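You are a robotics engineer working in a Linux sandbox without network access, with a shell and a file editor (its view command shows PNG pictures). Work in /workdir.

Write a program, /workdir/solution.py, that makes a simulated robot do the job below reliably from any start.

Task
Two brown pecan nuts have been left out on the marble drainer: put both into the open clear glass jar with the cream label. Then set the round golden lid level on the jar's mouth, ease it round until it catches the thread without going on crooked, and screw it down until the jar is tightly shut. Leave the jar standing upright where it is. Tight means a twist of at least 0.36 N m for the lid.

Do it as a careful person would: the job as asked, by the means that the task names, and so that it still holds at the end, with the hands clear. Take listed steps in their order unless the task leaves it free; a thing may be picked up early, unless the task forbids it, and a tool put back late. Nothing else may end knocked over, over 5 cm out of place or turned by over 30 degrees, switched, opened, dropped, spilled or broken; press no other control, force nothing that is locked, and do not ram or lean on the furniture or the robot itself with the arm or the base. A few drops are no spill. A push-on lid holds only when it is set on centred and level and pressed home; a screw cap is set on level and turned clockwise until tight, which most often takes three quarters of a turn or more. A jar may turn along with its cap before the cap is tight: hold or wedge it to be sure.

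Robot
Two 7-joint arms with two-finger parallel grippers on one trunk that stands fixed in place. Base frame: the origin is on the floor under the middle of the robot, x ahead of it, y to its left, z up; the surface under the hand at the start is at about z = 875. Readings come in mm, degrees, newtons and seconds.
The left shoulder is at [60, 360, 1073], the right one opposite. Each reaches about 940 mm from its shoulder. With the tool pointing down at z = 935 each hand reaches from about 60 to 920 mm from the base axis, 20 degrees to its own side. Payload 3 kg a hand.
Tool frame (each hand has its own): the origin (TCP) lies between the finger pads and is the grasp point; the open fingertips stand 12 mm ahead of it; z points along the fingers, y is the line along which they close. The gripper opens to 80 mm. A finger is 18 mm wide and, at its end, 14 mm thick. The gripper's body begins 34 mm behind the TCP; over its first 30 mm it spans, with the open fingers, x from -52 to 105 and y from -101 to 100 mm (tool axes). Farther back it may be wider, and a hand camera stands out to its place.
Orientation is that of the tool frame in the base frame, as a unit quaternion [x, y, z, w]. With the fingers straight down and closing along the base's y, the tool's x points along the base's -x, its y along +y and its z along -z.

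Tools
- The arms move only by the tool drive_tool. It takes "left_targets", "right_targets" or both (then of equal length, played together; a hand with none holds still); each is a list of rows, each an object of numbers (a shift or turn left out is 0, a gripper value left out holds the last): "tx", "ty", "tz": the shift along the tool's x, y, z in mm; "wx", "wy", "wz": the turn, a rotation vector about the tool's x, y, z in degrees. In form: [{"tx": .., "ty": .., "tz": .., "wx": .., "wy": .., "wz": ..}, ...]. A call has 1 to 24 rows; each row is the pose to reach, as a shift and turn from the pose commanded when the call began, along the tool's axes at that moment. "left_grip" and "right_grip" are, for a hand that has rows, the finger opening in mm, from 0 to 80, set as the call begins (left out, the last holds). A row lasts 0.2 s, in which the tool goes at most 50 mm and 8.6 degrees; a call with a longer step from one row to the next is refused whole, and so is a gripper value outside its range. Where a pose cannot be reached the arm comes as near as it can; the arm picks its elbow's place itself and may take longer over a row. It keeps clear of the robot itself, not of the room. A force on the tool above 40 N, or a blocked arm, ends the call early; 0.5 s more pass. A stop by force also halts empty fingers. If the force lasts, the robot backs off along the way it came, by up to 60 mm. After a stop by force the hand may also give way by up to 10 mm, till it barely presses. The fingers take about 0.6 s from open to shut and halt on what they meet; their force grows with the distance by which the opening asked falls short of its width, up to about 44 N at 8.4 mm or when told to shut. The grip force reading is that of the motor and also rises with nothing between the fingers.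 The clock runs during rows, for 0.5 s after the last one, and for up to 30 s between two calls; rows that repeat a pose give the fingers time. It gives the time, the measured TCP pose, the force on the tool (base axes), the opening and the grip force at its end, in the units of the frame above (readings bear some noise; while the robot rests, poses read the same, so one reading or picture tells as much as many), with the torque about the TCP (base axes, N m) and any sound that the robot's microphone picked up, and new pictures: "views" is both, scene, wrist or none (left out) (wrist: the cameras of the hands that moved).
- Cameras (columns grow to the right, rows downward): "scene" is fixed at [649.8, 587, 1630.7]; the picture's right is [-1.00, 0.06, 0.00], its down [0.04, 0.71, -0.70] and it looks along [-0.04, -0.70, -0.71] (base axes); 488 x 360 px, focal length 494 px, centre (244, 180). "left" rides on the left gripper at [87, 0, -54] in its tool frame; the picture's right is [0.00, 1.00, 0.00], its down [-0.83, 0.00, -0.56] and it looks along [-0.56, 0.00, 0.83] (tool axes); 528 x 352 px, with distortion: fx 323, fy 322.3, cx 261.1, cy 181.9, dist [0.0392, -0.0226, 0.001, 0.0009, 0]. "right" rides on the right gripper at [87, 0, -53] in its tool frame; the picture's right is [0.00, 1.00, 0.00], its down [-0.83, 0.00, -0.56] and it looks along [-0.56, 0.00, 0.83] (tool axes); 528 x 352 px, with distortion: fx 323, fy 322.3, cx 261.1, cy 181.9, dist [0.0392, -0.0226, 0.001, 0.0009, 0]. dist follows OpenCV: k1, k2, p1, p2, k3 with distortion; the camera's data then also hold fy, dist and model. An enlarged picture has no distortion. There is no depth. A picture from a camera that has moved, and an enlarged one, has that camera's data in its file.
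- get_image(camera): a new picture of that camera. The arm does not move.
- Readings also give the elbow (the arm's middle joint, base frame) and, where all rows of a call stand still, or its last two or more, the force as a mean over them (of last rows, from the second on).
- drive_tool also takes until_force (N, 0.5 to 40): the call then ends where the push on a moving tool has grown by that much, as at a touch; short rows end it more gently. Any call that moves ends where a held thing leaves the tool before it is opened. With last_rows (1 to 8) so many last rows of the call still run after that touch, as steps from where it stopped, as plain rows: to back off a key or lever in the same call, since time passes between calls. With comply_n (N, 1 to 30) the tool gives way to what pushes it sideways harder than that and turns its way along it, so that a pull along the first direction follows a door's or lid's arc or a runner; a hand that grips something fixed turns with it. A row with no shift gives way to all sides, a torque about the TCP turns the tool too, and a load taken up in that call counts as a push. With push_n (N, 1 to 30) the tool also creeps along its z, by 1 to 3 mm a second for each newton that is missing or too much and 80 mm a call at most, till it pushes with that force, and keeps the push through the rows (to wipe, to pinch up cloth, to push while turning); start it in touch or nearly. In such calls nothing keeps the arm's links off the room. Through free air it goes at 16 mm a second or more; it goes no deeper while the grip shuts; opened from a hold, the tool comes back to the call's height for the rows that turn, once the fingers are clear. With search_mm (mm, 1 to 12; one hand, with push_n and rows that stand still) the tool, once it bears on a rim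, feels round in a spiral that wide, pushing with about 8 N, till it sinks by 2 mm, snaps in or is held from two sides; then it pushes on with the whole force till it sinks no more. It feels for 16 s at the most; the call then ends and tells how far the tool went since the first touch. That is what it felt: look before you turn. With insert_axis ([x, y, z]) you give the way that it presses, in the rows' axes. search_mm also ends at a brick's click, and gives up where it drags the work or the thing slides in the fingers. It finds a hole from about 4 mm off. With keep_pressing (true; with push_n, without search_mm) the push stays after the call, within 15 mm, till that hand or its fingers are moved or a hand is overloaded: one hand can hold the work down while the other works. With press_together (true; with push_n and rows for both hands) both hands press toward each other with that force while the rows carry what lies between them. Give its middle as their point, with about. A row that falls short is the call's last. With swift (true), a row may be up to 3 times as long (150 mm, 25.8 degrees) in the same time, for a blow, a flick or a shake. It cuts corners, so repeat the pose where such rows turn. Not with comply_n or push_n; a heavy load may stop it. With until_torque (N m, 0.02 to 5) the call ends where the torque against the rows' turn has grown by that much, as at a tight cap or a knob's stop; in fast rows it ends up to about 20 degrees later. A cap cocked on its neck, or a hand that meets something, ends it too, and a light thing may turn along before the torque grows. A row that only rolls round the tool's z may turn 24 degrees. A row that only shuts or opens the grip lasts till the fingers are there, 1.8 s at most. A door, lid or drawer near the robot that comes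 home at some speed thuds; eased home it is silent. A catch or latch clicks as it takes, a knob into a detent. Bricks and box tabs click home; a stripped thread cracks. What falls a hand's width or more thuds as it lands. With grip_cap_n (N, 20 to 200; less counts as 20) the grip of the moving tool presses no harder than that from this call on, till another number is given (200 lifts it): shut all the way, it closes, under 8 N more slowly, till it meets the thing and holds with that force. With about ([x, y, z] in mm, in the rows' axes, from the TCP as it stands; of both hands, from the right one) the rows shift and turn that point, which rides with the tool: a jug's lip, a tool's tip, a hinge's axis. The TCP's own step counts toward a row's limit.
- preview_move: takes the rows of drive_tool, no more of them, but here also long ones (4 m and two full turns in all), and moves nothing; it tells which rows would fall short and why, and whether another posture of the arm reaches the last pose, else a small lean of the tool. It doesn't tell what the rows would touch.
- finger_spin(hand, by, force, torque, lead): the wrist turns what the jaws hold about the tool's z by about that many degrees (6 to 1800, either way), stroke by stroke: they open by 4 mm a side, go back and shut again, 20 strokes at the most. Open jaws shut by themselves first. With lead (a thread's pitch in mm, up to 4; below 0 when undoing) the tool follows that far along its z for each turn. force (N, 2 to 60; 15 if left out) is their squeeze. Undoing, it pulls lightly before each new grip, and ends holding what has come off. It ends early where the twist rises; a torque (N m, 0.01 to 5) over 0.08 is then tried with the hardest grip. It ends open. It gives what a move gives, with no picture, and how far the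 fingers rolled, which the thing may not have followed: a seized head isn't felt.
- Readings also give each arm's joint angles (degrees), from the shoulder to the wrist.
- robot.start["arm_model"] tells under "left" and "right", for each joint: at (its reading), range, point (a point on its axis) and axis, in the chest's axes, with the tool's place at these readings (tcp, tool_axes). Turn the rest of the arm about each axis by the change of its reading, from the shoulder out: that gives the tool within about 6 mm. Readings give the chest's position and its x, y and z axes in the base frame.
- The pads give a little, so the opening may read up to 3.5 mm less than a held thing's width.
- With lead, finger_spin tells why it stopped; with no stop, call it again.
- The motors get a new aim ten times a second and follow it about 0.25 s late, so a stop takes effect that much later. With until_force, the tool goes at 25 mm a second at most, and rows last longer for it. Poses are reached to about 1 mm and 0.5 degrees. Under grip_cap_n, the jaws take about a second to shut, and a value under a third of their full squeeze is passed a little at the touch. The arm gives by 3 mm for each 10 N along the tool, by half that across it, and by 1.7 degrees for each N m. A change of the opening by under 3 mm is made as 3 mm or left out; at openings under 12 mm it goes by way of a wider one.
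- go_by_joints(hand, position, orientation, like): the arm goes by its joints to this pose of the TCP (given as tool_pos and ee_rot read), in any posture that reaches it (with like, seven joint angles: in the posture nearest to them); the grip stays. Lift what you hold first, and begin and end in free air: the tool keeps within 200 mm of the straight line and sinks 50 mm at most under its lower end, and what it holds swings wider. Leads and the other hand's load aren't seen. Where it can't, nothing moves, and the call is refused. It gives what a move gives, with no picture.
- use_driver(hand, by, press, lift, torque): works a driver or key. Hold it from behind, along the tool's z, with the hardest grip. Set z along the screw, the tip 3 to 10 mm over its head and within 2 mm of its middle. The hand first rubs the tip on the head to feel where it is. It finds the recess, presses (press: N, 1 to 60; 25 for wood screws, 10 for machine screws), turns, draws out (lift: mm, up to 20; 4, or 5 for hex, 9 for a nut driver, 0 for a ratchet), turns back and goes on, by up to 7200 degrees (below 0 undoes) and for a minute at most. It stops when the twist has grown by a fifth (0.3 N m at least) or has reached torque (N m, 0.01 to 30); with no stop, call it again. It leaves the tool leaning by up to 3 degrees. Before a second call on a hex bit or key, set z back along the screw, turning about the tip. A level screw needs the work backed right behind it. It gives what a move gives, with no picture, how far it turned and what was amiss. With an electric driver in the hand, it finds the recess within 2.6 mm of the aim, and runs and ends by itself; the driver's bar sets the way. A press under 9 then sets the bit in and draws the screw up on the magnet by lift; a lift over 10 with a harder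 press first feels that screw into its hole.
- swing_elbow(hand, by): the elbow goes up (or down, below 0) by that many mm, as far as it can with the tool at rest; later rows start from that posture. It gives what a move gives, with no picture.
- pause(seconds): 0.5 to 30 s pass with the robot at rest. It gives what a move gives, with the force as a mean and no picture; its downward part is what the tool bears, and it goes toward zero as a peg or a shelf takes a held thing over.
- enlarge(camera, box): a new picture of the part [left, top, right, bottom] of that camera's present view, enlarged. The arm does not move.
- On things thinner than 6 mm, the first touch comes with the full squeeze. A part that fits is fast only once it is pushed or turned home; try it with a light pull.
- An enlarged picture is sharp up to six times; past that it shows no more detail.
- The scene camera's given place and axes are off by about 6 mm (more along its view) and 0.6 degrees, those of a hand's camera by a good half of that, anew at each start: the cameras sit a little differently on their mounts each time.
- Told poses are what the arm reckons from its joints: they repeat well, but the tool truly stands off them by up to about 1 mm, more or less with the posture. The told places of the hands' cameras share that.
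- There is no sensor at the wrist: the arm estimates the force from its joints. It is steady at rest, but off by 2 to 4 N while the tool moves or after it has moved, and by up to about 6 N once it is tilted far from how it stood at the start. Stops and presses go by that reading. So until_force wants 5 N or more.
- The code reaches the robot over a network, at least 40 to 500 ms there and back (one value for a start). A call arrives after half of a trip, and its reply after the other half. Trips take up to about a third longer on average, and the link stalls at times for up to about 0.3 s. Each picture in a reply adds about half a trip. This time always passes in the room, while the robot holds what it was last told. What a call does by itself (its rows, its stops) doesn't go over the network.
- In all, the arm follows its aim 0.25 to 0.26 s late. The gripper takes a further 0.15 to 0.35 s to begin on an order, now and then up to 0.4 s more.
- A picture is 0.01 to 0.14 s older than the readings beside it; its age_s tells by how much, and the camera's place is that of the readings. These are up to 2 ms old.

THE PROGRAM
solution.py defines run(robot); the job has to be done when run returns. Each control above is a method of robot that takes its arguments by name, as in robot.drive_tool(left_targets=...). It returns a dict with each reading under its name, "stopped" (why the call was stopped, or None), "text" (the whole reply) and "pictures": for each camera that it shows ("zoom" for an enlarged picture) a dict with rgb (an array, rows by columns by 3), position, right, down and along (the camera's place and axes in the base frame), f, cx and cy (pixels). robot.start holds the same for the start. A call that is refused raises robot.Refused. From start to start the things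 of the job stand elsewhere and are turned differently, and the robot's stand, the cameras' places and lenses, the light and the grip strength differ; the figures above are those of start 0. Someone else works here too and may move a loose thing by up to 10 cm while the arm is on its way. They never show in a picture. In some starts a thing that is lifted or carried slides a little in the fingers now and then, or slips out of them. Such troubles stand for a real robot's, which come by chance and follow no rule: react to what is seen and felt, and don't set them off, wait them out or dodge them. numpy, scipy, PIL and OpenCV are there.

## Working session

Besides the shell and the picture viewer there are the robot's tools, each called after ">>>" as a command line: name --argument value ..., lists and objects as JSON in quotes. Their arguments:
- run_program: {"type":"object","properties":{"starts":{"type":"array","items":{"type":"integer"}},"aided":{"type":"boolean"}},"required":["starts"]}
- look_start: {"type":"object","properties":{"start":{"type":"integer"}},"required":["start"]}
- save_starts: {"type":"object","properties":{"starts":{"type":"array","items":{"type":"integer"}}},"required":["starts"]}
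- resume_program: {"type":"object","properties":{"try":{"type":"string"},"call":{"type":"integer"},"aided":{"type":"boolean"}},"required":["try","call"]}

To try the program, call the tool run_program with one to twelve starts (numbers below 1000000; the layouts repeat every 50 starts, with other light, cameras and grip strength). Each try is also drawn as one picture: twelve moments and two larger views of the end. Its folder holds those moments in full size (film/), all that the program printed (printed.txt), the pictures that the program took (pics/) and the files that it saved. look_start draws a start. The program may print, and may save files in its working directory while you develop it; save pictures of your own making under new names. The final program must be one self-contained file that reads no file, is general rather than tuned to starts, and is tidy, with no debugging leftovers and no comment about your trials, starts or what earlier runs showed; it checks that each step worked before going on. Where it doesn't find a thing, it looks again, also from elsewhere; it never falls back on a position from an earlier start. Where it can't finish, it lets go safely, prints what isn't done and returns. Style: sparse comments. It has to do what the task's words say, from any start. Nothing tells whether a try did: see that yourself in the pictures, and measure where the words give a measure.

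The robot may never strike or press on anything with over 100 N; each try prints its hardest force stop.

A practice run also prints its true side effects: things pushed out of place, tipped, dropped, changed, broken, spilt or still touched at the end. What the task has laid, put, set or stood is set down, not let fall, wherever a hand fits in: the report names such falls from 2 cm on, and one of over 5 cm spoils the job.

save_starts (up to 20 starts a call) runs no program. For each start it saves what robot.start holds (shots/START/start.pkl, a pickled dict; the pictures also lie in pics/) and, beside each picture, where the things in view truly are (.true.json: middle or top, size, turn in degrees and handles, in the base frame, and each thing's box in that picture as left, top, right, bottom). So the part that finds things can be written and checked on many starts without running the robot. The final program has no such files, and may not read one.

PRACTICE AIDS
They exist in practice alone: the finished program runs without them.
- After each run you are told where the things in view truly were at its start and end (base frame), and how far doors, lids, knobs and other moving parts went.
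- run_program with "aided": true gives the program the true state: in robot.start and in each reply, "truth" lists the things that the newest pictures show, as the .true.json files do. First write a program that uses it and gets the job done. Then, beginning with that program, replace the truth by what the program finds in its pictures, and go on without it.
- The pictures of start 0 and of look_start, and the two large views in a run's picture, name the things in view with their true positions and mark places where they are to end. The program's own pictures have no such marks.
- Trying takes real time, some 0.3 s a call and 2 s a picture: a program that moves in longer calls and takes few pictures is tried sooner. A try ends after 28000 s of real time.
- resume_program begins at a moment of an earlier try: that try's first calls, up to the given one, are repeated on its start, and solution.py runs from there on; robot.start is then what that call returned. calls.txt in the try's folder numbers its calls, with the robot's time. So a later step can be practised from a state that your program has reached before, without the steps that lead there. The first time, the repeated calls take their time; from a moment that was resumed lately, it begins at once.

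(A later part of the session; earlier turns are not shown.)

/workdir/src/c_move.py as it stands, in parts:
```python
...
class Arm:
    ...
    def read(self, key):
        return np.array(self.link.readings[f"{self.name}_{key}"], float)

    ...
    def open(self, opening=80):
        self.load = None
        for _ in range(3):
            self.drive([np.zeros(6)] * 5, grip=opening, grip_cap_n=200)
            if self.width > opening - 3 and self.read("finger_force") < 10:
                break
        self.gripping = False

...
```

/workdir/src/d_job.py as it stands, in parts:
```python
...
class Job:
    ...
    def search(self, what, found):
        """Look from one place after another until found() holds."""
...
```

>>> run_program --starts '[111,113,115,116,117,118,119,150]' --aided true

```text
start 111: the program ran to its end; ended at 390 s after 174 calls; force stops 0; side effects: none; picture: runs/037_start111/film.png
truly, at the start (base frame, mm): pecan nut middle [729.0, -139.0, 887.0], turned -105.0 degrees; biscuit jar middle [511.0, 55.0, 929.0], turned 31.0 degrees; pecan nut middle [671.0, 255.0, 887.0], turned -82.0 degrees; spare wall tap middle [789.0, 56.0, 1162.0], turned to 0.0 degrees (shut 0.0, open 120.0); lid middle [650.0, -20.0, 882.0], turned -90.0 degrees; blue sink cloth middle [805.0, -67.0, 877.0], its own corners [[766.0, 68.0, 876.0], [746.0, -190.0, 876.0], [750.0, -191.0, 878.0], [776.0, 65.0, 881.0]], 51% lying open
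truly, at the end (base frame, mm): pecan nut middle [523.0, 55.0, 890.0], turned -100.0 degrees; biscuit jar middle [515.0, 56.0, 929.0], turned 36.0 degrees; pecan nut middle [496.0, 50.0, 890.0], turned -94.0 degrees; lid middle [515.0, 56.0, 979.0], turned 5.0 degrees; spare wall tap middle [789.0, 56.0, 1162.0], turned to 0.0 degrees (shut 0.0, open 120.0); dish sponge middle [798.0, 185.0, 913.0]; sponge caddy middle [805.0, 175.0, 896.0], turned -86.0 degrees; blue sink cloth middle [805.0, -67.0, 877.0], its own corners [[766.0, 68.0, 876.0], [746.0, -190.0, 876.0], [750.0, -191.0, 878.0], [776.0, 65.0, 881.0]], 51% lying open; dish soap bottle middle [854.0, 71.0, 967.0], turned -80.0 degrees
truly, parts that move: spare wall tap turns from 0 (shut) to 120 (open) degrees: 0 at the start, 0 to 0 on the way, 0 at the end; oven lamp switch turns from 0 (shut) to 30 (open) degrees: -0 at the start, -0 to -0 on the way, -0 at the end
Spoil dropped nut 110 lid(650,-20,882 y-90 t0) pec(729,-139,887 y-105 t0) pec(629,244,886 y-73 t150)
While putting the nuts into the jar: the nut slipped out of the fingers.
Spoil dropped lid 99 lid(650,-20,882 y-90 t0) pec(519,54,890 y-106 t30) pec(490,59,895 y-124 t55)
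While setting the lid on: the lid slipped out of the fingers.
Both nuts are in the jar and its lid is tight.
   stroke twist 0.66 turned 274 [515.   55.6 984.9] lid(516,55,979 y3 t0) bis(516,55,929 y34 t0)
seat tries 1 cpu 10.4 wall 881

start 113: the program ran to its end; ended at 327 s after 166 calls; force stops 1, the hardest at 40 N; side effects: none; picture: runs/037_start113/film.png
truly, at the start (base frame, mm): pecan nut middle [642.0, -155.0, 887.0], turned 155.0 degrees; biscuit jar middle [476.0, 18.0, 929.0], turned 152.0 degrees; pecan nut middle [606.0, 170.0, 887.0], turned -152.0 degrees; lid middle [600.0, -70.0, 882.0], turned -90.0 degrees; dish sponge middle [748.0, 135.0, 913.0]; back right pan grate middle [635.0, 489.0, 886.0], turned -90.0 degrees; back right burner cap middle [635.0, 489.0, 887.0], turned -90.0 degrees
truly, at the end (base frame, mm): pecan nut middle [485.0, 36.0, 890.0], turned 159.0 degrees; biscuit jar middle [482.0, 20.0, 929.0], turned 144.0 degrees; pecan nut middle [487.0, 1.0, 890.0], turned -162.0 degrees; lid middle [482.0, 20.0, 979.0], turned 5.0 degrees; spare wall tap middle [739.0, 6.0, 1162.0], turned to 0.0 degrees (shut 0.0, open 120.0); dish sponge middle [748.0, 135.0, 913.0]; glass stove lid middle [577.0, 607.0, 918.0], turned to -0.0 degrees (shut 0.0, open 93.0); sponge caddy middle [755.0, 125.0, 896.0], turned -86.0 degrees; dish soap bottle middle [804.0, 21.0, 967.0], turned -80.0 degrees; blue sink cloth middle [755.0, -117.0, 877.0], its own corners [[716.0, 18.0, 876.0], [696.0, -240.0, 876.0], [700.0, -241.0, 878.0], [726.0, 15.0, 881.0]], 51% lying open; back right pan grate middle [635.0, 489.0, 886.0], turned -90.0 degrees
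truly, parts that move: oven lamp switch turns from 0 (shut) to 30 (open) degrees: -0 at the start, -0 to -0 on the way, -0 at the end; glass stove lid turns from 0 (shut) to 93 (open) degrees: -0 at the start, -0 to -0 on the way, -0 at the end; spare wall tap turns from 0 (shut) to 120 (open) degrees: 0 at the start, 0 to 0 on the way, 0 at the end
Spoil dropped nut 15 lid(600,-70,882 y-90 t0) pec(642,-155,887 y155 t0) pec(605,173,887 y-155 t40)
While putting the nuts into the jar: the nut slipped out of the fingers.
Spoil dropped lid 43 lid(600,-81,882 y-90 t0) pec(478,34,890 y166 t90) pec(484,0,890 y-155 t30)
While setting the lid on: the lid slipped out of the fingers.
Both nuts are in the jar and its lid is tight.
   stroke twist 0.65 turned 266 [480.8  20.4 984.8] lid(482,20,979 y4 t0) bis(482,20,929 y143 t0)
seat tries 1 cpu 10.6 wall 830

start 115: the program ran to its end; ended at 415 s after 187 calls; force stops 0; side effects: none; picture: runs/037_start115/film.png
truly, at the start (base frame, mm): pecan nut middle [636.0, -242.0, 887.0], turned -77.0 degrees; biscuit jar middle [486.0, -198.0, 929.0], turned -83.0 degrees; pecan nut middle [658.0, 67.0, 887.0], turned -36.0 degrees; spare wall tap middle [789.0, 6.0, 1162.0], turned to 0.0 degrees (shut 0.0, open 120.0); dish sponge middle [798.0, 135.0, 913.0]; lid middle [650.0, -70.0, 882.0], turned -90.0 degrees; dish soap bottle middle [854.0, 21.0, 967.0], turned -80.0 degrees; sponge caddy middle [805.0, 125.0, 896.0], turned -86.0 degrees
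truly, at the end (base frame, mm): pecan nut middle [502.0, -182.0, 890.0], turned -49.0 degrees; biscuit jar middle [487.0, -197.0, 929.0], turned -83.0 degrees; pecan nut middle [473.0, -204.0, 890.0], turned -5.0 degrees; lid middle [487.0, -197.0, 979.0], turned 0.0 degrees; blue sink cloth middle [805.0, -117.0, 877.0], its own corners [[766.0, 18.0, 876.0], [746.0, -240.0, 876.0], [750.0, -241.0, 878.0], [776.0, 15.0, 881.0]], 51% lying open; spare wall tap middle [789.0, 6.0, 1162.0], turned to 0.0 degrees (shut 0.0, open 120.0)
truly, parts that move: spare wall tap turns from 0 (shut) to 120 (open) degrees: 0 at the start, 0 to 0 on the way, 0 at the end; front right burner knob turns from 0 (shut) to 160 (open) degrees: 0 at the start, 0 to 0 on the way, 0 at the end; back right burner knob turns from 0 (shut) to 160 (open) degrees: 0 at the start, 0 to 0 on the way, 0 at the end; glass stove lid turns from 0 (shut) to 93 (open) degrees: -0 at the start, -0 to -0 on the way, -0 at the end
Spoil dropped nut 95 lid(650,-70,882 y-90 t0) pec(629,-244,886 y-76 t30) pec(658,67,887 y-36 t0)
While putting the nuts into the jar: the nut slipped out of the fingers.
Spoil dropped lid 113 lid(650,-70,882 y-90 t0) pec(500,-183,890 y-48 t30) pec(473,-205,890 y-4 t90)
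While setting the lid on: the lid slipped out of the fingers.
Both nuts are in the jar and its lid is tight.
   stroke twist 0.76 turned 275 [ 488.7 -197.6  984.3] lid(487,-197,979 y-2 t0) bis(487,-197,929 y-84 t0)
seat tries 1 cpu 10.2 wall 1018

start 116: the program ran to its end; ended at 339 s after 171 calls; force stops 0; side effects: none; picture: runs/037_start116/film.png
truly, at the start (base frame, mm): pecan nut middle [607.0, -213.0, 887.0], turned 125.0 degrees; biscuit jar middle [542.0, 50.0, 929.0], turned 160.0 degrees; pecan nut middle [694.0, 198.0, 887.0], turned 73.0 degrees; spare wall tap middle [839.0, 56.0, 1162.0], turned to 0.0 degrees (shut 0.0, open 120.0); lid middle [700.0, -20.0, 882.0], turned -90.0 degrees
truly, at the end (base frame, mm): pecan nut middle [549.0, 55.0, 911.0], turned 127.0 degrees; biscuit jar middle [545.0, 50.0, 929.0], turned 155.0 degrees; pecan nut middle [545.0, 52.0, 890.0], turned 63.0 degrees; lid middle [545.0, 50.0, 979.0], turned 2.0 degrees; front right burner knob middle [370.0, 497.0, 878.0], turned to 0.0 degrees (shut 0.0, open 160.0); back right burner knob middle [370.0, 582.0, 878.0], turned to 0.0 degrees (shut 0.0, open 160.0); front right pan grate middle [515.0, 539.0, 886.0], turned -90.0 degrees; front right burner cap middle [515.0, 539.0, 887.0], turned -90.0 degrees; spare wall tap middle [839.0, 56.0, 1162.0], turned to 0.0 degrees (shut 0.0, open 120.0); oven knob middle [370.0, 665.0, 878.0], turned to 0.0 degrees (shut 0.0, open 170.0); dish sponge middle [848.0, 185.0, 913.0]; back left burner knob middle [370.0, 747.0, 878.0], turned to 0.0 degrees (shut 0.0, open 160.0)
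truly, parts that move: spare wall tap turns from 0 (shut) to 120 (open) degrees: 0 at the start, 0 to 0 on the way, 0 at the end; front right burner knob turns from 0 (shut) to 160 (open) degrees: 0 at the start, 0 to 0 on the way, 0 at the end; back right burner knob turns from 0 (shut) to 160 (open) degrees: 0 at the start, 0 to 0 on the way, 0 at the end; oven knob turns from 0 (shut) to 170 (open) degrees: 0 at the start, 0 to 0 on the way, 0 at the end; back left burner knob turns from 0 (shut) to 160 (open) degrees: 0 at the start, 0 to 0 on the way, 0 at the end; oven lamp switch turns from 0 (shut) to 30 (open) degrees: -0 at the start, -0 to -0 on the way, -0 at the end
Spoil dropped nut 96 lid(700,-20,882 y-90 t0) pec(607,-213,887 y125 t0) pec(684,201,886 y69 t30)
While putting the nuts into the jar: the nut slipped out of the fingers.
Spoil dropped lid 53 lid(700,-20,882 y-90 t0) pec(546,55,911 y132 t30) pec(541,51,890 y68 t30)
While setting the lid on: the lid slipped out of the fingers.
Both nuts are in the jar and its lid is tight.
   stroke twist 0.66 turned 266 [544.5  50.6 985.4] lid(546,50,979 y0 t0) bis(546,50,929 y153 t0)
seat tries 1 cpu 10.4 wall 844

start 117: the program ran to its end; ended at 307 s after 164 calls; force stops 0; side effects: none; picture: runs/037_start117/film.png
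truly, at the start (base frame, mm): pecan nut middle [626.0, -65.0, 887.0], turned 71.0 degrees; biscuit jar middle [531.0, 126.0, 929.0], turned -52.0 degrees; pecan nut middle [695.0, 163.0, 887.0], turned 123.0 degrees; spare wall tap middle [839.0, 56.0, 1162.0], turned to 0.0 degrees (shut 0.0, open 120.0); front right pan grate middle [515.0, 539.0, 886.0], turned -90.0 degrees; front right burner cap middle [515.0, 539.0, 887.0], turned -90.0 degrees; front right burner knob middle [370.0, 497.0, 878.0], turned to 0.0 degrees (shut 0.0, open 160.0)
truly, at the end (base frame, mm): biscuit jar middle [534.0, 126.0, 929.0], turned -50.0 degrees; pecan nut middle [538.0, 129.0, 890.0], turned 114.0 degrees; lid middle [534.0, 126.0, 979.0], turned 9.0 degrees; front right burner knob middle [370.0, 497.0, 878.0], turned to 0.0 degrees (shut 0.0, open 160.0); back right burner knob middle [370.0, 582.0, 878.0], turned to 0.0 degrees (shut 0.0, open 160.0); front right pan grate middle [515.0, 539.0, 886.0], turned -90.0 degrees; front right burner cap middle [515.0, 539.0, 887.0], turned -90.0 degrees; oven knob middle [370.0, 665.0, 878.0], turned to 0.0 degrees (shut 0.0, open 170.0); spare wall tap middle [839.0, 56.0, 1162.0], turned to 0.0 degrees (shut 0.0, open 120.0); dish sponge middle [848.0, 185.0, 913.0]; sponge caddy middle [855.0, 175.0, 896.0], turned -86.0 degrees; back left burner knob middle [370.0, 747.0, 878.0], turned to 0.0 degrees (shut 0.0, open 160.0)
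truly, parts that move: spare wall tap turns from 0 (shut) to 120 (open) degrees: 0 at the start, 0 to 0 on the way, 0 at the end; front right burner knob turns from 0 (shut) to 160 (open) degrees: 0 at the start, 0 to 0 on the way, 0 at the end; back right burner knob turns from 0 (shut) to 160 (open) degrees: 0 at the start, 0 to 0 on the way, 0 at the end; oven knob turns from 0 (shut) to 170 (open) degrees: 0 at the start, 0 to 0 on the way, 0 at the end; back left burner knob turns from 0 (shut) to 160 (open) degrees: 0 at the start, 0 to 0 on the way, 0 at the end; oven lamp switch turns from 0 (shut) to 30 (open) degrees: -0 at the start, -0 to -0 on the way, -0 at the end
Spoil dropped nut 53 lid(700,-20,882 y-90 t0) pec(626,-65,887 y71 t0) pec(700,166,886 y119 t30)
While putting the nuts into the jar: the nut slipped out of the fingers.
Spoil dropped lid 102 lid(701,-20,882 y-90 t0) pec(511,120,890 y111 t30) pec(535,129,890 y112 t30)
While setting the lid on: the lid slipped out of the fingers.
Both nuts are in the jar and its lid is tight.
   stroke twist 0.60 turned 266 [534.2 125.9 984.6] lid(534,125,979 y8 t0) bis(534,125,929 y-51 t0)
seat tries 1 cpu 11.0 wall 808

start 118: the program ran to its end; ended at 312 s after 173 calls; force stops 0; side effects: none; picture: runs/037_start118/film.png
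truly, at the start (base frame, mm): pecan nut middle [628.0, -122.0, 887.0], turned 84.0 degrees; biscuit jar middle [521.0, 84.0, 929.0], turned -145.0 degrees; pecan nut middle [626.0, 164.0, 887.0], turned 68.0 degrees; lid middle [650.0, -20.0, 882.0], turned -90.0 degrees; blue sink cloth middle [805.0, -67.0, 877.0], its own corners [[766.0, 68.0, 876.0], [746.0, -190.0, 876.0], [750.0, -191.0, 878.0], [776.0, 65.0, 881.0]], 51% lying open; dish soap bottle middle [854.0, 71.0, 967.0], turned -80.0 degrees; dish sponge middle [798.0, 185.0, 913.0]; front right pan grate middle [465.0, 539.0, 886.0], turned -90.0 degrees; front right burner cap middle [465.0, 539.0, 887.0], turned -90.0 degrees; sponge caddy middle [805.0, 175.0, 896.0], turned -86.0 degrees; back right pan grate middle [685.0, 539.0, 886.0], turned -90.0 degrees; back right burner cap middle [685.0, 539.0, 887.0], turned -90.0 degrees
truly, at the end (base frame, mm): pecan nut middle [518.0, 87.0, 890.0], turned 70.0 degrees; biscuit jar middle [528.0, 84.0, 929.0], turned -164.0 degrees; pecan nut middle [544.0, 75.0, 890.0], turned 91.0 degrees; lid middle [528.0, 84.0, 979.0], turned -18.0 degrees; dish sponge middle [798.0, 185.0, 913.0]; sponge caddy middle [805.0, 175.0, 896.0], turned -86.0 degrees; dish soap bottle middle [854.0, 71.0, 967.0], turned -80.0 degrees; blue sink cloth middle [805.0, -67.0, 877.0], its own corners [[766.0, 68.0, 876.0], [746.0, -190.0, 876.0], [750.0, -191.0, 878.0], [776.0, 65.0, 881.0]], 51% lying open
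truly, parts that move: oven lamp switch turns from 0 (shut) to 30 (open) degrees: -0 at the start, -0 to -0 on the way, -0 at the end
Spoil dropped nut 16 lid(650,-20,882 y-90 t0) pec(628,-122,887 y84 t0) pec(627,164,886 y66 t30)
While putting the nuts into the jar: the nut slipped out of the fingers.
Spoil dropped lid 68 lid(649,-19,882 y-90 t0) pec(511,85,890 y89 t30) pec(539,81,890 y110 t30)
While setting the lid on: the lid slipped out of the fingers.
Both nuts are in the jar and its lid is tight.
   stroke twist 0.95 turned 293 [525.   82.  985.1] lid(527,84,979 y-20 t0) bis(527,83,929 y-165 t0)
seat tries 1 cpu 11.5 wall 772

start 119: the program ran to its end; ended at 341 s after 181 calls; force stops 0; side effects: none; picture: runs/037_start119/film.png
truly, at the start (base frame, mm): pecan nut middle [513.0, -136.0, 887.0], turned 126.0 degrees; biscuit jar middle [478.0, -42.0, 930.0], turned 59.0 degrees; pecan nut middle [498.0, 103.0, 887.0], turned -16.0 degrees; lid middle [650.0, -20.0, 882.0], turned -90.0 degrees; dish sponge middle [798.0, 185.0, 913.0]; sponge caddy middle [805.0, 175.0, 896.0], turned -86.0 degrees; dish soap bottle middle [854.0, 71.0, 967.0], turned -80.0 degrees; blue sink cloth middle [805.0, -66.0, 877.0], its own corners [[766.0, 69.0, 876.0], [746.0, -190.0, 876.0], [750.0, -191.0, 878.0], [776.0, 65.0, 881.0]], 51% lying open
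truly, at the end (base frame, mm): pecan nut middle [499.0, -50.0, 890.0], turned 82.0 degrees; biscuit jar middle [480.0, -42.0, 929.0], turned 53.0 degrees; pecan nut middle [472.0, -55.0, 890.0], turned -84.0 degrees; lid middle [480.0, -42.0, 979.0], turned 4.0 degrees; spare wall tap middle [789.0, 56.0, 1162.0], turned to 0.0 degrees (shut 0.0, open 120.0); blue sink cloth middle [805.0, -66.0, 877.0], its own corners [[766.0, 69.0, 876.0], [746.0, -190.0, 876.0], [750.0, -191.0, 878.0], [776.0, 65.0, 881.0]], 51% lying open
truly, parts that move: front right burner knob turns from 0 (shut) to 160 (open) degrees: 0 at the start, 0 to 0 on the way, 0 at the end; back right burner knob turns from 0 (shut) to 160 (open) degrees: 0 at the start, 0 to 0 on the way, 0 at the end; oven knob turns from 0 (shut) to 170 (open) degrees: 0 at the start, 0 to 0 on the way, 0 at the end; back left burner knob turns from 0 (shut) to 160 (open) degrees: 0 at the start, 0 to 0 on the way, 0 at the end; spare wall tap turns from 0 (shut) to 120 (open) degrees: 0 at the start, 0 to 0 on the way, 0 at the end
Spoil dropped nut 112 lid(650,-20,882 y-90 t0) pec(607,-218,886 y82 t90) pec(498,103,887 y-16 t0)
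While putting the nuts into the jar: the nut slipped out of the fingers.
Spoil dropped lid 84 lid(650,-20,882 y-90 t0) pec(497,-48,890 y86 t152) pec(470,-57,891 y-77 t28)
While setting the lid on: the lid slipped out of the fingers.
Both nuts are in the jar and its lid is tight.
   stroke twist 0.81 turned 282 [482.9 -42.  984. ] lid(482,-42,979 y3 t1) bis(481,-42,929 y52 t1)
seat tries 1 cpu 13.4 wall 828

start 150: the program ran to its end; ended at 360 s after 175 calls; force stops 0; side effects: none; picture: runs/037_start150/film.png
truly, at the start (base frame, mm): pecan nut middle [615.0, -36.0, 887.0], turned 151.0 degrees; biscuit jar middle [565.0, 59.0, 929.0], turned 92.0 degrees; pecan nut middle [752.0, 144.0, 887.0], turned -4.0 degrees; spare wall tap middle [839.0, 56.0, 1162.0], turned to 0.0 degrees (shut 0.0, open 120.0); lid middle [700.0, -20.0, 882.0], turned -90.0 degrees
truly, at the end (base frame, mm): pecan nut middle [576.0, 78.0, 890.0], turned 180.0 degrees; biscuit jar middle [567.0, 61.0, 929.0], turned 96.0 degrees; pecan nut middle [559.0, 53.0, 890.0], turned 3.0 degrees; lid middle [567.0, 61.0, 979.0], turned 3.0 degrees; spare wall tap middle [839.0, 56.0, 1162.0], turned to 0.0 degrees (shut 0.0, open 120.0); dish sponge middle [848.0, 185.0, 913.0]; sponge caddy middle [855.0, 175.0, 896.0], turned -86.0 degrees; blue sink cloth middle [855.0, -67.0, 877.0], its own corners [[816.0, 68.0, 876.0], [796.0, -190.0, 876.0], [800.0, -191.0, 878.0], [826.0, 65.0, 881.0]], 51% lying open; dish soap bottle middle [904.0, 71.0, 967.0], turned -80.0 degrees
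truly, parts that move: spare wall tap turns from 0 (shut) to 120 (open) degrees: 0 at the start, 0 to 0 on the way, 0 at the end; oven lamp switch turns from 0 (shut) to 30 (open) degrees: -0 at the start, -0 to -0 on the way, -0 at the end
Spoil dropped nut 17 lid(700,-20,882 y-90 t0) pec(618,-30,886 y153 t30) pec(752,144,887 y-4 t0)
While putting the nuts into the jar: the nut slipped out of the fingers.
Spoil dropped lid 82 lid(700,-20,882 y-90 t0) pec(575,76,890 y176 t150) pec(556,49,890 y-1 t90)
While setting the lid on: the lid slipped out of the fingers.
Both nuts are in the jar and its lid is tight.
   stroke twist 0.69 turned 272 [568.4  61.2 984.9] lid(568,61,979 y1 t0) bis(568,61,929 y95 t0)
seat tries 1 cpu 11.8 wall 902
```

```bash
cd /workdir; grep -n -B6 -A3 "passed its limit" runs/037_start113/log.txt | cut -c1-220; for r in 037_start118 034_start106; do echo $r; grep -E "shut|drive y|stroke|hook_on|stopped" runs/$r/log.txt | tail -24 | cut -c1-170; done
```

```text
9-   plan_grasp left [603.3 165.  890. ] 21 0 46 room 53.5
10-   change_posture right [ 330. -440. 1200.] [-18. -51.   1. 143.   1.  88. -18.]
11-#22 t=45.6 look l [ 603.  165. 1024.] y21 l-0 w46 q3 0: nut[0. 1.](0.68)y-3
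12-   plan_grasp left [606. 171. 890.] 25 0 46 room 46.7
13-#25 t=51.6 look l [606. 172. 934.] y25 l-0 w46 q3 0: nut[0.3 0.8](0.71)y-4
14-   shut left [606.3 170.9 890.1] 21.1 20.9
15:   #33 t=64.6 drive_tool ['stops so far: 1, the hardest at 40 N', 'stopped in row 1 (left hand): the force on the tool passed its limit at 40 N (the readings are from after the ']
16-Spoil dropped nut 15 lid(600,-70,882 y-90 t0) pec(642,-155,887 y155 t0) pec(605,173,887 y-155 t40)
17-   #34 t=66.6 drive_tool ['stops so far: 1, the hardest at 40 N']
18-While putting the nuts into the jar: the nut slipped out of the fingers.
037_start118
   stroke twist 0.00 turned 142 [525.   82.7 986.1] lid(526,83,980 y121 t0) bis(526,83,929 y-152 t0)
   shut left [525.   83.  986.3] 67.1 33.9
   drive y-215 F [ 3.  -0.2  7.5] Tz -0.02 other -0.41 lid(525,83,980 y51 t0) bis(525,83,929 y-152 t0)
   stroke twist 0.00 turned 212 [525.   82.5 985.6] lid(525,83,980 y51 t0) bis(525,83,929 y-152 t0)
   shut left [524.7  82.8 985.3] 67.5 34.3
   #148 t=273.7 drive_tool ['stopped in row 12 (left hand): the torque grew by the amount asked; the commanded pose is now the measured one']
   drive y-191 F [ 0.7  1.6 -0.2] Tz -0.35 other -0.06 lid(525,83,979 y4 t0) bis(525,83,929 y-152 t0)
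   drive y-192 F [ 0.   0.  -0.6] Tz 0.37 other -0.73 lid(525,83,979 y2 t0) bis(525,83,929 y-154 t0)
   drive y-195 F [ 0.3  1.1 -0.3] Tz 0.58 other -1.00 lid(526,83,979 y-1 t0) bis(526,83,929 y-155 t0)
   drive y-198 F [ 1.7  1.1 -1.1] Tz 0.51 other -1.01 lid(526,83,979 y-3 t0) bis(526,83,929 y-156 t0)
   drive y-201 F [ 3.4 -0.6 -1.6] Tz 0.53 other -1.06 lid(526,83,979 y-7 t0) bis(526,83,929 y-156 t0)
   drive y-204 F [ 2.6  1.3 -1.1] Tz 0.50 other -1.09 lid(526,83,979 y-9 t0) bis(526,83,929 y-156 t0)
   drive y-207 F [ 2.9  0.3 -1. ] Tz 0.63 other -1.17 lid(526,83,979 y-12 t0) bis(526,83,929 y-157 t0)
   drive y-210 F [ 1.8  0.6 -1.8] Tz 0.52 other -1.12 lid(527,83,979 y-13 t0) bis(527,83,929 y-158 t0)
   drive y-213 F [-0.1  1.9 -1.9] Tz 0.51 other -1.08 lid(528,82,979 y-13 t0) bis(528,83,929 y-159 t0)
   drive y-216 F [ 0.5  4.7 -1.3] Tz 0.46 other -0.99 lid(528,82,979 y-13 t0) bis(528,82,929 y-158 t0)
   stroke twist 0.37 turned 285 [525.4  83.  984.7] lid(528,82,979 y-13 t0) bis(528,82,929 y-158 t0)
   shut left [524.8  82.9 985.2] 66.7 33.3
   #161 t=292.2 drive_tool ['stopped in row 2 (left hand): the torque grew by the amount asked; the commanded pose is now the measured one']
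   drive y-145 F [1.5 1.6 2.3] Tz -0.27 other -0.10 lid(527,84,979 y-13 t0) bis(527,84,929 y-159 t0)
   drive y-147 F [1.8 0.5 1.5] Tz 0.49 other -0.75 lid(527,84,979 y-15 t0) bis(527,84,929 y-160 t0)
   drive y-149 F [2.9 0.1 0.4] Tz 0.98 other -1.11 lid(527,84,979 y-17 t0) bis(527,84,929 y-162 t0)
   drive y-152 F [ 4.5 -1.2  0.4] Tz 0.98 other -1.16 lid(527,84,979 y-20 t0) bis(527,83,929 y-165 t0)
   stroke twist 0.95 turned 293 [525.   82.  985.1] lid(527,84,979 y-20 t0) bis(527,83,929 y-165 t0)
034_start106
   shut left [649.5 -18.8 889.7] 67.3 31.4
   #135 t=289.1 drive_tool ['stopped in row 3 (left hand): the force on the tool changed by as much as was asked; the commanded pose now li']
   hook_on True [500.5 -79.5 989.2] lean -0 lid(501,-80,982 y-89 t0) bis(501,-80,929 y127 t0)
   shut left [491.6 -81.4 954.6] 79.2 31.0
   shut right [505.9 -80.7 988.4] 66.7 31.0
   drive y144 F [-0.4 -1.7  6.1] Tz 0.05 other 0.51 lid(505,-81,981 y-168 t0) bis(505,-81,929 y120 t0)
   stroke twist 0.00 turned 72 [506.4 -81.8 987.9] lid(505,-81,981 y-168 t0) bis(505,-81,929 y120 t0)
   shut right [505.7 -81.2 986.9] 66.4 31.0
   drive y144 F [ 1.4 -2.   7.1] Tz 0.07 other 0.45 lid(505,-81,981 y120 t1) bis(505,-81,929 y120 t0)
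   stroke twist 0.00 turned 144 [506.2 -81.7 986.4] lid(505,-81,981 y120 t1) bis(505,-81,929 y120 t0)
   shut right [505.7 -81.2 986.2] 67.1 31.1
   drive y144 F [-3.5 -2.8  7.4] Tz 0.00 other 0.37 lid(505,-81,980 y48 t0) bis(505,-81,929 y120 t0)
   stroke twist 0.00 turned 215 [505.9 -81.8 985.5] lid(505,-81,980 y48 t0) bis(505,-81,929 y120 t0)
   shut right [505.6 -81.1 986.4] 67.3 30.8
   #178 t=387.8 drive_tool ['stopped in row 8 (right hand): the torque grew by the amount asked; the commanded pose is now the measured one']
   drive y183 F [-1.6  0.6  1.7] Tz -0.12 other 0.47 lid(505,-81,979 y16 t0) bis(504,-81,929 y120 t0)
   drive y181 F [-1.5  0.5  0.8] Tz 0.26 other 0.11 lid(504,-81,979 y14 t0) bis(504,-81,929 y119 t0)
   drive y179 F [-1.  -0.3  0.9] Tz 0.28 other 0.07 lid(504,-81,979 y11 t0) bis(504,-81,929 y119 t0)
   drive y176 F [ 0.8 -0.8  1.2] Tz 0.40 other -0.08 lid(505,-81,979 y8 t0) bis(505,-81,929 y118 t0)
   drive y172 F [ 1.1 -0.2  1.3] Tz 0.41 other -0.13 lid(505,-81,979 y5 t0) bis(505,-81,929 y117 t0)
   drive y170 F [ 2.5 -0.8  0.8] Tz 0.47 other -0.07 lid(505,-81,979 y2 t0) bis(505,-81,929 y116 t0)
   drive y167 F [ 3.6  0.4 -0.9] Tz 0.61 other -0.15 lid(505,-81,979 y-1 t0) bis(505,-81,929 y116 t0)
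   drive y164 F [ 5.8 -1.9 -1.1] Tz 0.59 other -0.18 lid(506,-81,979 y-3 t0) bis(506,-81,929 y115 t0)
   stroke twist 0.70 turned 267 [506.3 -81.4 986.1] lid(506,-81,979 y-3 t0) bis(506,-81,929 y115 t0)
```

```bash
cd /workdir; cat > dev/turns.py <<'E'
import re,glob,sys
def w(a): return (a+180)%360-180
for path in sorted(glob.glob('/workdir/runs/0*/log.txt')):
    run=path.split('/')[-2]
    if run[:3] not in sys.argv[1:]: continue
    L=open(path).read().split('\n'); T=open(path.replace('log','track')).read()
    y0=re.search(r'bis\((-?\d+),(-?\d+),\d+ y(-?\d+)',T)
    hk=[l for l in L if 'hook_on True' in l]
    dr=[l for l in L if l.strip().startswith('drive y')]
    if not dr or not hk: continue
    g=lambda l:int(re.search(r'bis\(.*? y(-?\d+)',l).group(1))
    hold=[l for l in L if re.search(r'shut .* 95\d\.',l)][-1].split()
    stop=[i for i,l in enumerate(L) if 'torque grew' in l]
    after=[l for l in L[stop[0]:] if l.strip().startswith('drive y')] if stop else dr[-1:]
    tz=[float(re.search(r'Tz (\S+)',l).group(1)) for l in after]
    print(run.ljust(14),'grip',hold[-1].rjust(5),'w',hold[-2],'seat %3d'%w(g(hk[-1])-int(y0.group(3))),'hold %3d'%w(g(dr[0])-g(hk[-1])),'run %3d'%w(g(after[0])-g(dr[0])),'tight %3d'%w(g(after[-1])-g(after[0])),'all %3d'%w(g(after[-1])-int(y0.group(3))),' '.join('%.2f'%t for t in tz))
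E
python3 dev/turns.py 031 032 034 036 037
```

```text
031_start10    grip  25.9 w 79.5 seat   0 hold   2 run   0 tight  -1 all   1 -0.12 0.45 0.55 0.46 0.51 0.60 0.66 0.80 0.78
031_start12    grip  38.2 w 77.0 seat   1 hold   0 run   0 tight  -1 all   0 0.17 0.09 0.05 0.11 0.19 0.10 0.00 0.11 0.19 0.18 0.10 0.20 -0.22 0.42 0.54 0.71 0.78
031_start13    grip  39.1 w 79.2 seat   0 hold   2 run   0 tight  -2 all   0 -0.40 0.31 0.38 0.57 0.53 0.62 0.67
031_start16    grip  27.7 w 77.7 seat   0 hold   2 run   0 tight  -2 all   0 -0.63 0.00 0.01 0.23 0.35 0.38 0.41
031_start17    grip  27.8 w 78.5 seat   0 hold   1 run   0 tight  -1 all   0 -0.08 0.01 0.02 -0.03 0.12 0.01 0.01 0.08 0.00 0.00 -0.10 -0.17 -0.12 -0.08 -0.16 -0.02 -0.03 -0.02 0.05 -0.31 0.09 0.24 0.29 0.38 0.43 0.49
031_start18    grip  27.9 w 79.4 seat   0 hold   0 run   0 tight  -2 all  -2 -0.03 0.38 0.42 0.46 0.50 0.61 0.66 0.80 0.82
031_start19    grip  27.3 w 79.6 seat   0 hold  -1 run   0 tight  -1 all  -2 -0.03 0.49 0.43 0.52 0.70 0.59 0.71 0.68 0.80 0.72
031_start50    grip  30.1 w 79.2 seat   0 hold   2 run   0 tight  -3 all  -1 0.12 0.16 0.15 0.16 0.16 0.09 0.10 0.04 0.02 0.04 0.05 0.05 0.11 0.11 0.18 0.11 -0.23 0.55 0.56 0.51 0.55 0.56 0.63 0.90 1.42
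031_start53    grip  41.3 w 79.2 seat   1 hold   4 run   0 tight  -3 all   2 -0.21 0.33 0.36 0.46 0.52 0.58 0.60 0.69
031_start56    grip  38.7 w 77.0 seat   0 hold   0 run   0 tight  -1 all  -1 -0.20 0.37 0.56 0.48 0.52 0.62 0.55 0.74 0.76
031_start59    grip  23.6 w 79.0 seat   0 hold   5 run   1 tight  -2 all   4 0.07 0.07 -0.21 0.19 0.14 0.29 0.31 0.44 0.47
032_start11    grip  33.9 w 79.1 seat   0 hold   3 run   0 tight  -5 all  -2 -0.35 0.29 0.70 0.57 0.71 1.25 1.45
032_start51    grip  37.7 w 79.2 seat   0 hold   4 run   0 tight  -7 all  -3 -0.15 -0.06 -0.05 -0.17 -0.07 -0.08 -0.02 -0.16 -0.11 -0.20 -0.09 -0.16 -0.19 -0.29 -0.17 -0.27 -0.05 0.01 0.11 -0.12 -0.01 0.03 0.08 -0.17 -0.11 -0.27 0.20 0.27 0.42 0.48 0.51 0.52
032_start52    grip  36.3 w 77.2 seat   1 hold   0 run   0 tight  -3 all  -2 0.17 0.09 -0.02 0.05 -0.02 -0.01 -0.04 -0.03 -0.23 0.27 0.28 0.27 0.38 0.32 0.48 0.48 1.03 1.69
032_start54    grip  42.0 w 79.1 seat   0 hold   4 run   0 tight  -2 all   2 -0.10 0.37 0.40 0.54 0.60 0.65 0.73
032_start55    grip  43.9 w 78.0 seat   0 hold   6 run   0 tight  -2 all   4 -0.02 0.38 0.40 0.42 0.60 0.67 0.55 0.69 0.83
032_start57    grip  36.9 w 77.4 seat   0 hold   0 run   0 tight  -3 all  -3 -0.03 0.44 0.56 0.66 0.57 0.40 0.68 0.72 0.66 0.97 1.43
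032_start58    grip  27.0 w 77.7 seat   0 hold   0 run   0 tight  -2 all  -2 -0.02 -0.04 -0.11 -0.10 -0.08 0.00 0.01 -0.03 -0.13 -0.22 -0.18 -0.09 0.03 0.06 0.08 0.13 0.05 -0.01 -0.04 -0.31 0.40 0.37 0.61 0.71
032_start60    grip  37.7 w 79.3 seat   0 hold   3 run   0 tight  -1 all   2 -0.11 0.41 0.36 0.50 0.47 0.62 0.59 0.77 0.86
032_start62    grip  25.4 w 77.1 seat   0 hold   0 run   0 tight  -1 all  -1 0.02 0.16 0.03 0.13 -0.01 0.00 0.14 0.11 -0.26 0.44 0.26 0.51 0.53 0.47 0.56 0.73 0.68
032_start63    grip  32.5 w 79.2 seat   0 hold   3 run   0 tight  -1 all   2 0.01 0.17 0.01 0.00 0.10 0.30 0.30 0.23 0.20 0.48 0.39 0.55 0.62
032_start64    grip  41.2 w 77.0 seat   1 hold   0 run   0 tight  -2 all  -1 -0.39 0.33 0.36 0.34 0.39 0.50 0.51
032_start65    grip  25.6 w 79.7 seat   0 hold  -7 run   1 tight  -2 all  -8 0.17 0.25 0.13 0.15 0.18 0.21 0.07 0.08 0.18 0.03 0.52 0.46 0.52 0.64 0.72 0.86
034_start101   grip  39.2 w 79.4 seat   8 hold   1 run   0 tight  -4 all   5 -0.66 0.19 0.46 0.36 0.39 0.35 0.92 1.14
034_start102   grip  26.4 w 78.3 seat  10 hold  -2 run   0 tight  -8 all   0 0.06 0.09 0.10 -0.01 -0.03 0.03 0.04 0.09 0.05 -0.02 -0.06 0.02 -0.11 0.46 0.47 0.45 0.65 0.60 0.60 0.64 0.62 0.51 0.25 -0.20 0.55 0.55 1.04 0.76
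034_start103   grip  45.4 w 77.0 seat  -7 hold  -1 run   1 tight  -3 all -10 -0.01 -0.01 -0.06 -0.05 -0.05 -0.03 -0.49 0.18 0.36 0.42 0.37 0.41 0.55 0.66
034_start104   grip  25.6 w 79.6 seat   0 hold   0 run   0 tight  -1 all  -1 -0.05 0.40 0.48 0.50 0.63 0.65
034_start105   grip  41.6 w 77.2 seat   0 hold   0 run  -1 tight  -3 all  -4 -0.09 0.39 0.53 0.62 0.60 0.52 0.67 0.79 1.50
034_start106   grip  31.0 w 79.2 seat  -8 hold  -7 run   0 tight  -5 all -20 -0.12 0.26 0.28 0.40 0.41 0.47 0.61 0.59
034_start107   grip  35.9 w 77.5 seat   0 hold  -1 run   1 tight  -3 all  -3 -0.16 0.49 0.58 0.43 0.35 0.58 0.58 0.69 0.68 1.02 1.49
036_start100   grip  22.4 w 79.7 seat   2 hold  -5 run   0 tight  -2 all  -5 -0.16 0.25 0.20 0.29 0.51 0.39 0.41 0.74 0.62
036_start108   grip  44.1 w 77.4 seat   1 hold  -1 run   0 tight  -1 all  -1 0.01 0.09 0.01 -0.01 -0.01 0.01 0.03 0.11 0.08 0.07 0.00 0.10 0.10 0.05 0.04 0.04 -0.03 -0.08 0.02 0.09 0.11 0.05 -0.12 0.41 0.36 0.49 0.52 0.58 0.60
036_start109   grip  25.8 w 79.6 seat   0 hold   3 run   0 tight  -2 all   1 0.01 0.04 0.10 0.14 0.14 0.22 0.21 0.21 0.18 0.17 0.23 0.12 0.14 0.06 0.04 0.13 0.04 -0.03 0.10 -0.21 0.27 0.41 0.40 0.57 0.69 0.74
036_start110   grip  34.7 w 79.5 seat   0 hold  -3 run   1 tight  -2 all  -4 -0.08 0.09 0.09 0.09 0.23 0.16 0.06 0.06 0.09 0.14 -0.05 0.21 0.16 0.17 0.08 0.06 0.11 0.07 0.04 0.18 0.04 -0.20 0.38 0.40 0.36 0.65 0.60
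036_start112   grip  40.9 w 77.5 seat   1 hold  -4 run   0 tight  -1 all  -4 -0.10 0.36 0.39 0.53 0.59 0.74 0.66
036_start114   grip  39.4 w 77.0 seat  -1 hold   1 run   0 tight  -4 all  -4 -0.22 0.39 0.50 0.34 -0.29 0.38 0.53 0.54 0.52 0.75 1.44
037_start111   grip  36.2 w 79.0 seat   0 hold   4 run   1 tight  -2 all   3 -0.08 0.25 0.25 0.34 0.37 0.48 0.46 0.50 0.57 0.60
037_start113   grip  21.0 w 79.0 seat   0 hold  -6 run   0 tight  -3 all  -9 -0.28 0.33 0.19 0.37 0.45 0.53 0.53
037_start115   grip  23.6 w 78.9 seat   0 hold   1 run   0 tight  -2 all  -1 -0.12 0.00 -0.10 -0.14 -0.14 -0.18 -0.13 -0.15 -0.18 -0.18 -0.13 -0.13 -0.19 -0.08 -0.13 0.01 -0.12 -0.07 -0.40 0.20 0.38 0.32 0.35 0.49 0.38 0.65 0.67
037_start116   grip  39.8 w 79.0 seat   0 hold  -6 run   0 tight  -1 all  -7 0.05 0.22 0.31 0.46 0.45 0.54 0.60 0.70 0.66
037_start117   grip  30.9 w 78.1 seat   0 hold   2 run   0 tight  -1 all   1 -0.09 0.31 0.31 0.45 0.60 0.63 0.70
037_start118   grip  33.9 w 79.2 seat   0 hold  -7 run   0 tight -13 all -20 -0.35 0.37 0.58 0.51 0.53 0.50 0.63 0.52 0.51 0.46 -0.27 0.49 0.98 0.98
037_start119   grip  22.2 w 79.4 seat   0 hold  -4 run   0 tight  -3 all  -7 -0.33 -0.32 -0.27 -0.29 -0.35 -0.20 -0.20 -0.30 -0.22 -0.06 -0.24 -0.14 -0.09 -0.25 -0.15 0.01 -0.41 0.23 0.02 0.36 0.43 0.24 0.33 0.64 0.76
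037_start150   grip  42.0 w 78.9 seat   0 hold   4 run   0 tight  -1 all   3 0.02 0.34 0.37 0.56 0.54 0.62 0.60 0.67 0.80 0.78
```

```bash
cd /workdir; cat > dev/rel.py <<'E'
import re,glob,sys
rows=[]
for path in sorted(glob.glob('/workdir/runs/0*/log.txt')):
    run=path.split('/')[-2]
    if run[:3] not in sys.argv[1:]: continue
    L=open(path).read().split('\n')
    hk=[l for l in L if 'hook_on True' in l]
    dr=[l for l in L if l.strip().startswith('drive y')]
    if not dr or not hk: continue
    rel=lambda l:int(re.search(r'bis\(.*? y(-?\d+)',l).group(1))-int(re.search(r'lid\(.*? y(-?\d+)',l).group(1))
    tz=lambda l:float(re.search(r'Tz (\S+)',l).group(1))
    r0=rel(hk[-1])
    st=[l for l in L if ' stroke ' in l][-1].split()[2]
    rows.append(((rel(dr[-1])-r0)%360,run,st,' '.join('%d:%.2f'%((rel(l)-r0)%360,tz(l)) for l in dr[-9:])))
for r in sorted(rows): print(*r)
E
python3 dev/rel.py 031 032 034 036 037
```

```text
260 031_start12 0.62 201:0.19 204:0.18 207:0.10 210:0.20 251:-0.22 252:0.42 255:0.54 258:0.71 260:0.78
260 034_start104 0.63 72:0.15 144:0.21 216:0.14 248:-0.05 249:0.40 252:0.48 255:0.50 258:0.63 260:0.65
261 037_start113 0.65 143:0.08 214:-0.03 248:-0.28 249:0.33 252:0.19 255:0.37 258:0.45 260:0.53 261:0.53
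262 031_start59 0.62 203:0.07 206:0.07 248:-0.21 250:0.19 253:0.14 256:0.29 257:0.31 260:0.44 262:0.47
262 032_start58 0.66 199:0.13 202:0.05 205:-0.01 208:-0.04 253:-0.31 254:0.40 257:0.37 260:0.61 262:0.71
262 034_start106 0.70 216:0.00 248:-0.12 249:0.26 252:0.28 254:0.40 256:0.41 258:0.47 261:0.61 262:0.59
263 036_start110 0.65 144:0.04 147:0.18 219:0.04 251:-0.20 252:0.38 254:0.40 256:0.36 260:0.65 263:0.60
264 031_start17 0.65 134:-0.02 201:0.05 249:-0.31 250:0.09 253:0.24 256:0.29 259:0.38 261:0.43 264:0.49
264 032_start51 0.62 144:-0.17 216:-0.11 252:-0.27 253:0.20 255:0.27 257:0.42 260:0.48 262:0.51 264:0.52
264 032_start54 0.62 144:-0.05 216:0.02 253:-0.10 254:0.37 257:0.40 259:0.54 262:0.60 262:0.65 264:0.73
264 032_start60 0.78 247:-0.11 249:0.41 251:0.36 254:0.50 257:0.47 260:0.62 261:0.59 261:0.77 264:0.86
264 032_start63 0.77 244:0.10 247:0.30 250:0.30 253:0.23 255:0.20 258:0.48 258:0.39 261:0.55 264:0.62
264 037_start117 0.60 131:-0.01 197:0.14 249:-0.09 251:0.31 254:0.31 256:0.45 258:0.60 261:0.63 264:0.70
265 032_start65 0.68 183:0.08 243:0.18 250:0.03 252:0.52 254:0.46 257:0.52 260:0.64 262:0.72 265:0.86
265 036_start112 0.68 138:0.18 207:0.03 250:-0.10 250:0.36 254:0.39 257:0.53 259:0.59 262:0.74 265:0.66
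265 037_start116 0.66 243:0.05 246:0.22 249:0.31 251:0.46 254:0.45 256:0.54 259:0.60 262:0.70 265:0.66
266 032_start62 0.64 253:-0.26 254:0.44 257:0.26 260:0.51 260:0.53 260:0.47 261:0.56 263:0.73 266:0.68
266 036_start108 0.64 139:0.11 208:0.05 251:-0.12 252:0.41 255:0.36 258:0.49 261:0.52 263:0.58 266:0.60
267 031_start10 0.69 251:-0.12 252:0.45 255:0.55 256:0.46 256:0.51 259:0.60 261:0.66 264:0.80 267:0.78
267 031_start13 0.70 144:-0.02 216:-0.05 253:-0.40 254:0.31 257:0.38 259:0.57 261:0.53 264:0.62 267:0.67
267 031_start18 0.73 248:-0.03 249:0.38 251:0.42 253:0.46 256:0.50 259:0.61 261:0.66 264:0.80 267:0.82
267 031_start53 0.63 214:0.09 251:-0.21 252:0.33 255:0.36 258:0.46 260:0.52 262:0.58 264:0.60 267:0.69
267 031_start56 0.69 250:-0.20 251:0.37 254:0.56 257:0.48 259:0.52 262:0.62 262:0.55 264:0.74 267:0.76
267 036_start100 0.81 246:-0.16 247:0.25 250:0.20 253:0.29 256:0.51 259:0.39 261:0.41 264:0.74 267:0.62
267 036_start109 0.71 138:-0.03 206:0.10 253:-0.21 254:0.27 257:0.41 259:0.40 261:0.57 264:0.69 267:0.74
268 031_start16 0.63 143:-0.14 215:-0.18 254:-0.63 254:0.00 257:0.01 259:0.23 263:0.35 265:0.38 268:0.41
269 034_start102 0.75 270:0.64 270:0.62 270:0.51 269:0.25 270:-0.20 269:0.55 269:0.55 269:1.04 269:0.76
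269 034_start103 0.68 217:-0.03 256:-0.49 256:0.18 259:0.36 262:0.42 264:0.37 267:0.41 269:0.55 269:0.66
269 037_start150 0.69 249:0.34 251:0.37 254:0.56 257:0.54 259:0.62 262:0.60 263:0.67 266:0.80 269:0.78
270 032_start55 0.67 250:-0.02 251:0.38 254:0.40 257:0.42 260:0.60 261:0.67 264:0.55 267:0.69 270:0.83
270 032_start57 0.90 258:0.56 259:0.66 262:0.57 262:0.40 262:0.68 265:0.72 268:0.66 270:0.97 270:1.43
270 034_start101 1.08 214:0.03 258:-0.66 259:0.19 262:0.46 264:0.36 267:0.39 270:0.35 270:0.92 270:1.14
270 037_start111 0.66 249:0.25 252:0.25 254:0.34 256:0.37 259:0.48 261:0.46 264:0.50 267:0.57 270:0.60
270 037_start118 0.95 268:0.50 270:0.63 270:0.52 269:0.51 270:0.46 269:-0.27 270:0.49 270:0.98 270:0.98
270 037_start119 0.81 259:-0.41 260:0.23 260:0.02 261:0.36 263:0.43 265:0.24 268:0.33 271:0.64 270:0.76
271 031_start19 0.62 249:0.49 252:0.43 255:0.52 258:0.70 261:0.59 263:0.71 265:0.68 269:0.80 271:0.72
271 031_start50 0.76 256:-0.23 256:0.55 259:0.56 260:0.51 262:0.55 266:0.56 268:0.63 271:0.90 271:1.42
271 032_start11 1.07 145:0.09 217:0.11 263:-0.35 264:0.29 265:0.70 268:0.57 271:0.71 271:1.25 271:1.45
271 032_start52 1.06 251:0.27 254:0.28 257:0.27 260:0.38 263:0.32 266:0.48 269:0.48 270:1.03 271:1.69
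271 034_start105 0.72 255:-0.09 255:0.39 258:0.53 261:0.62 264:0.60 267:0.52 270:0.67 270:0.79 271:1.50
271 034_start107 0.83 257:0.58 260:0.43 260:0.35 260:0.58 263:0.58 266:0.69 269:0.68 270:1.02 271:1.49
271 036_start114 0.80 256:0.50 259:0.34 260:-0.29 260:0.38 263:0.53 266:0.54 269:0.52 270:0.75 271:1.44
271 037_start115 0.76 254:-0.40 255:0.20 258:0.38 260:0.32 262:0.35 265:0.49 268:0.38 271:0.65 271:0.67
282 032_start64 0.62 194:0.04 259:0.05 268:-0.39 268:0.33 271:0.36 274:0.34 276:0.39 279:0.50 282:0.51
```

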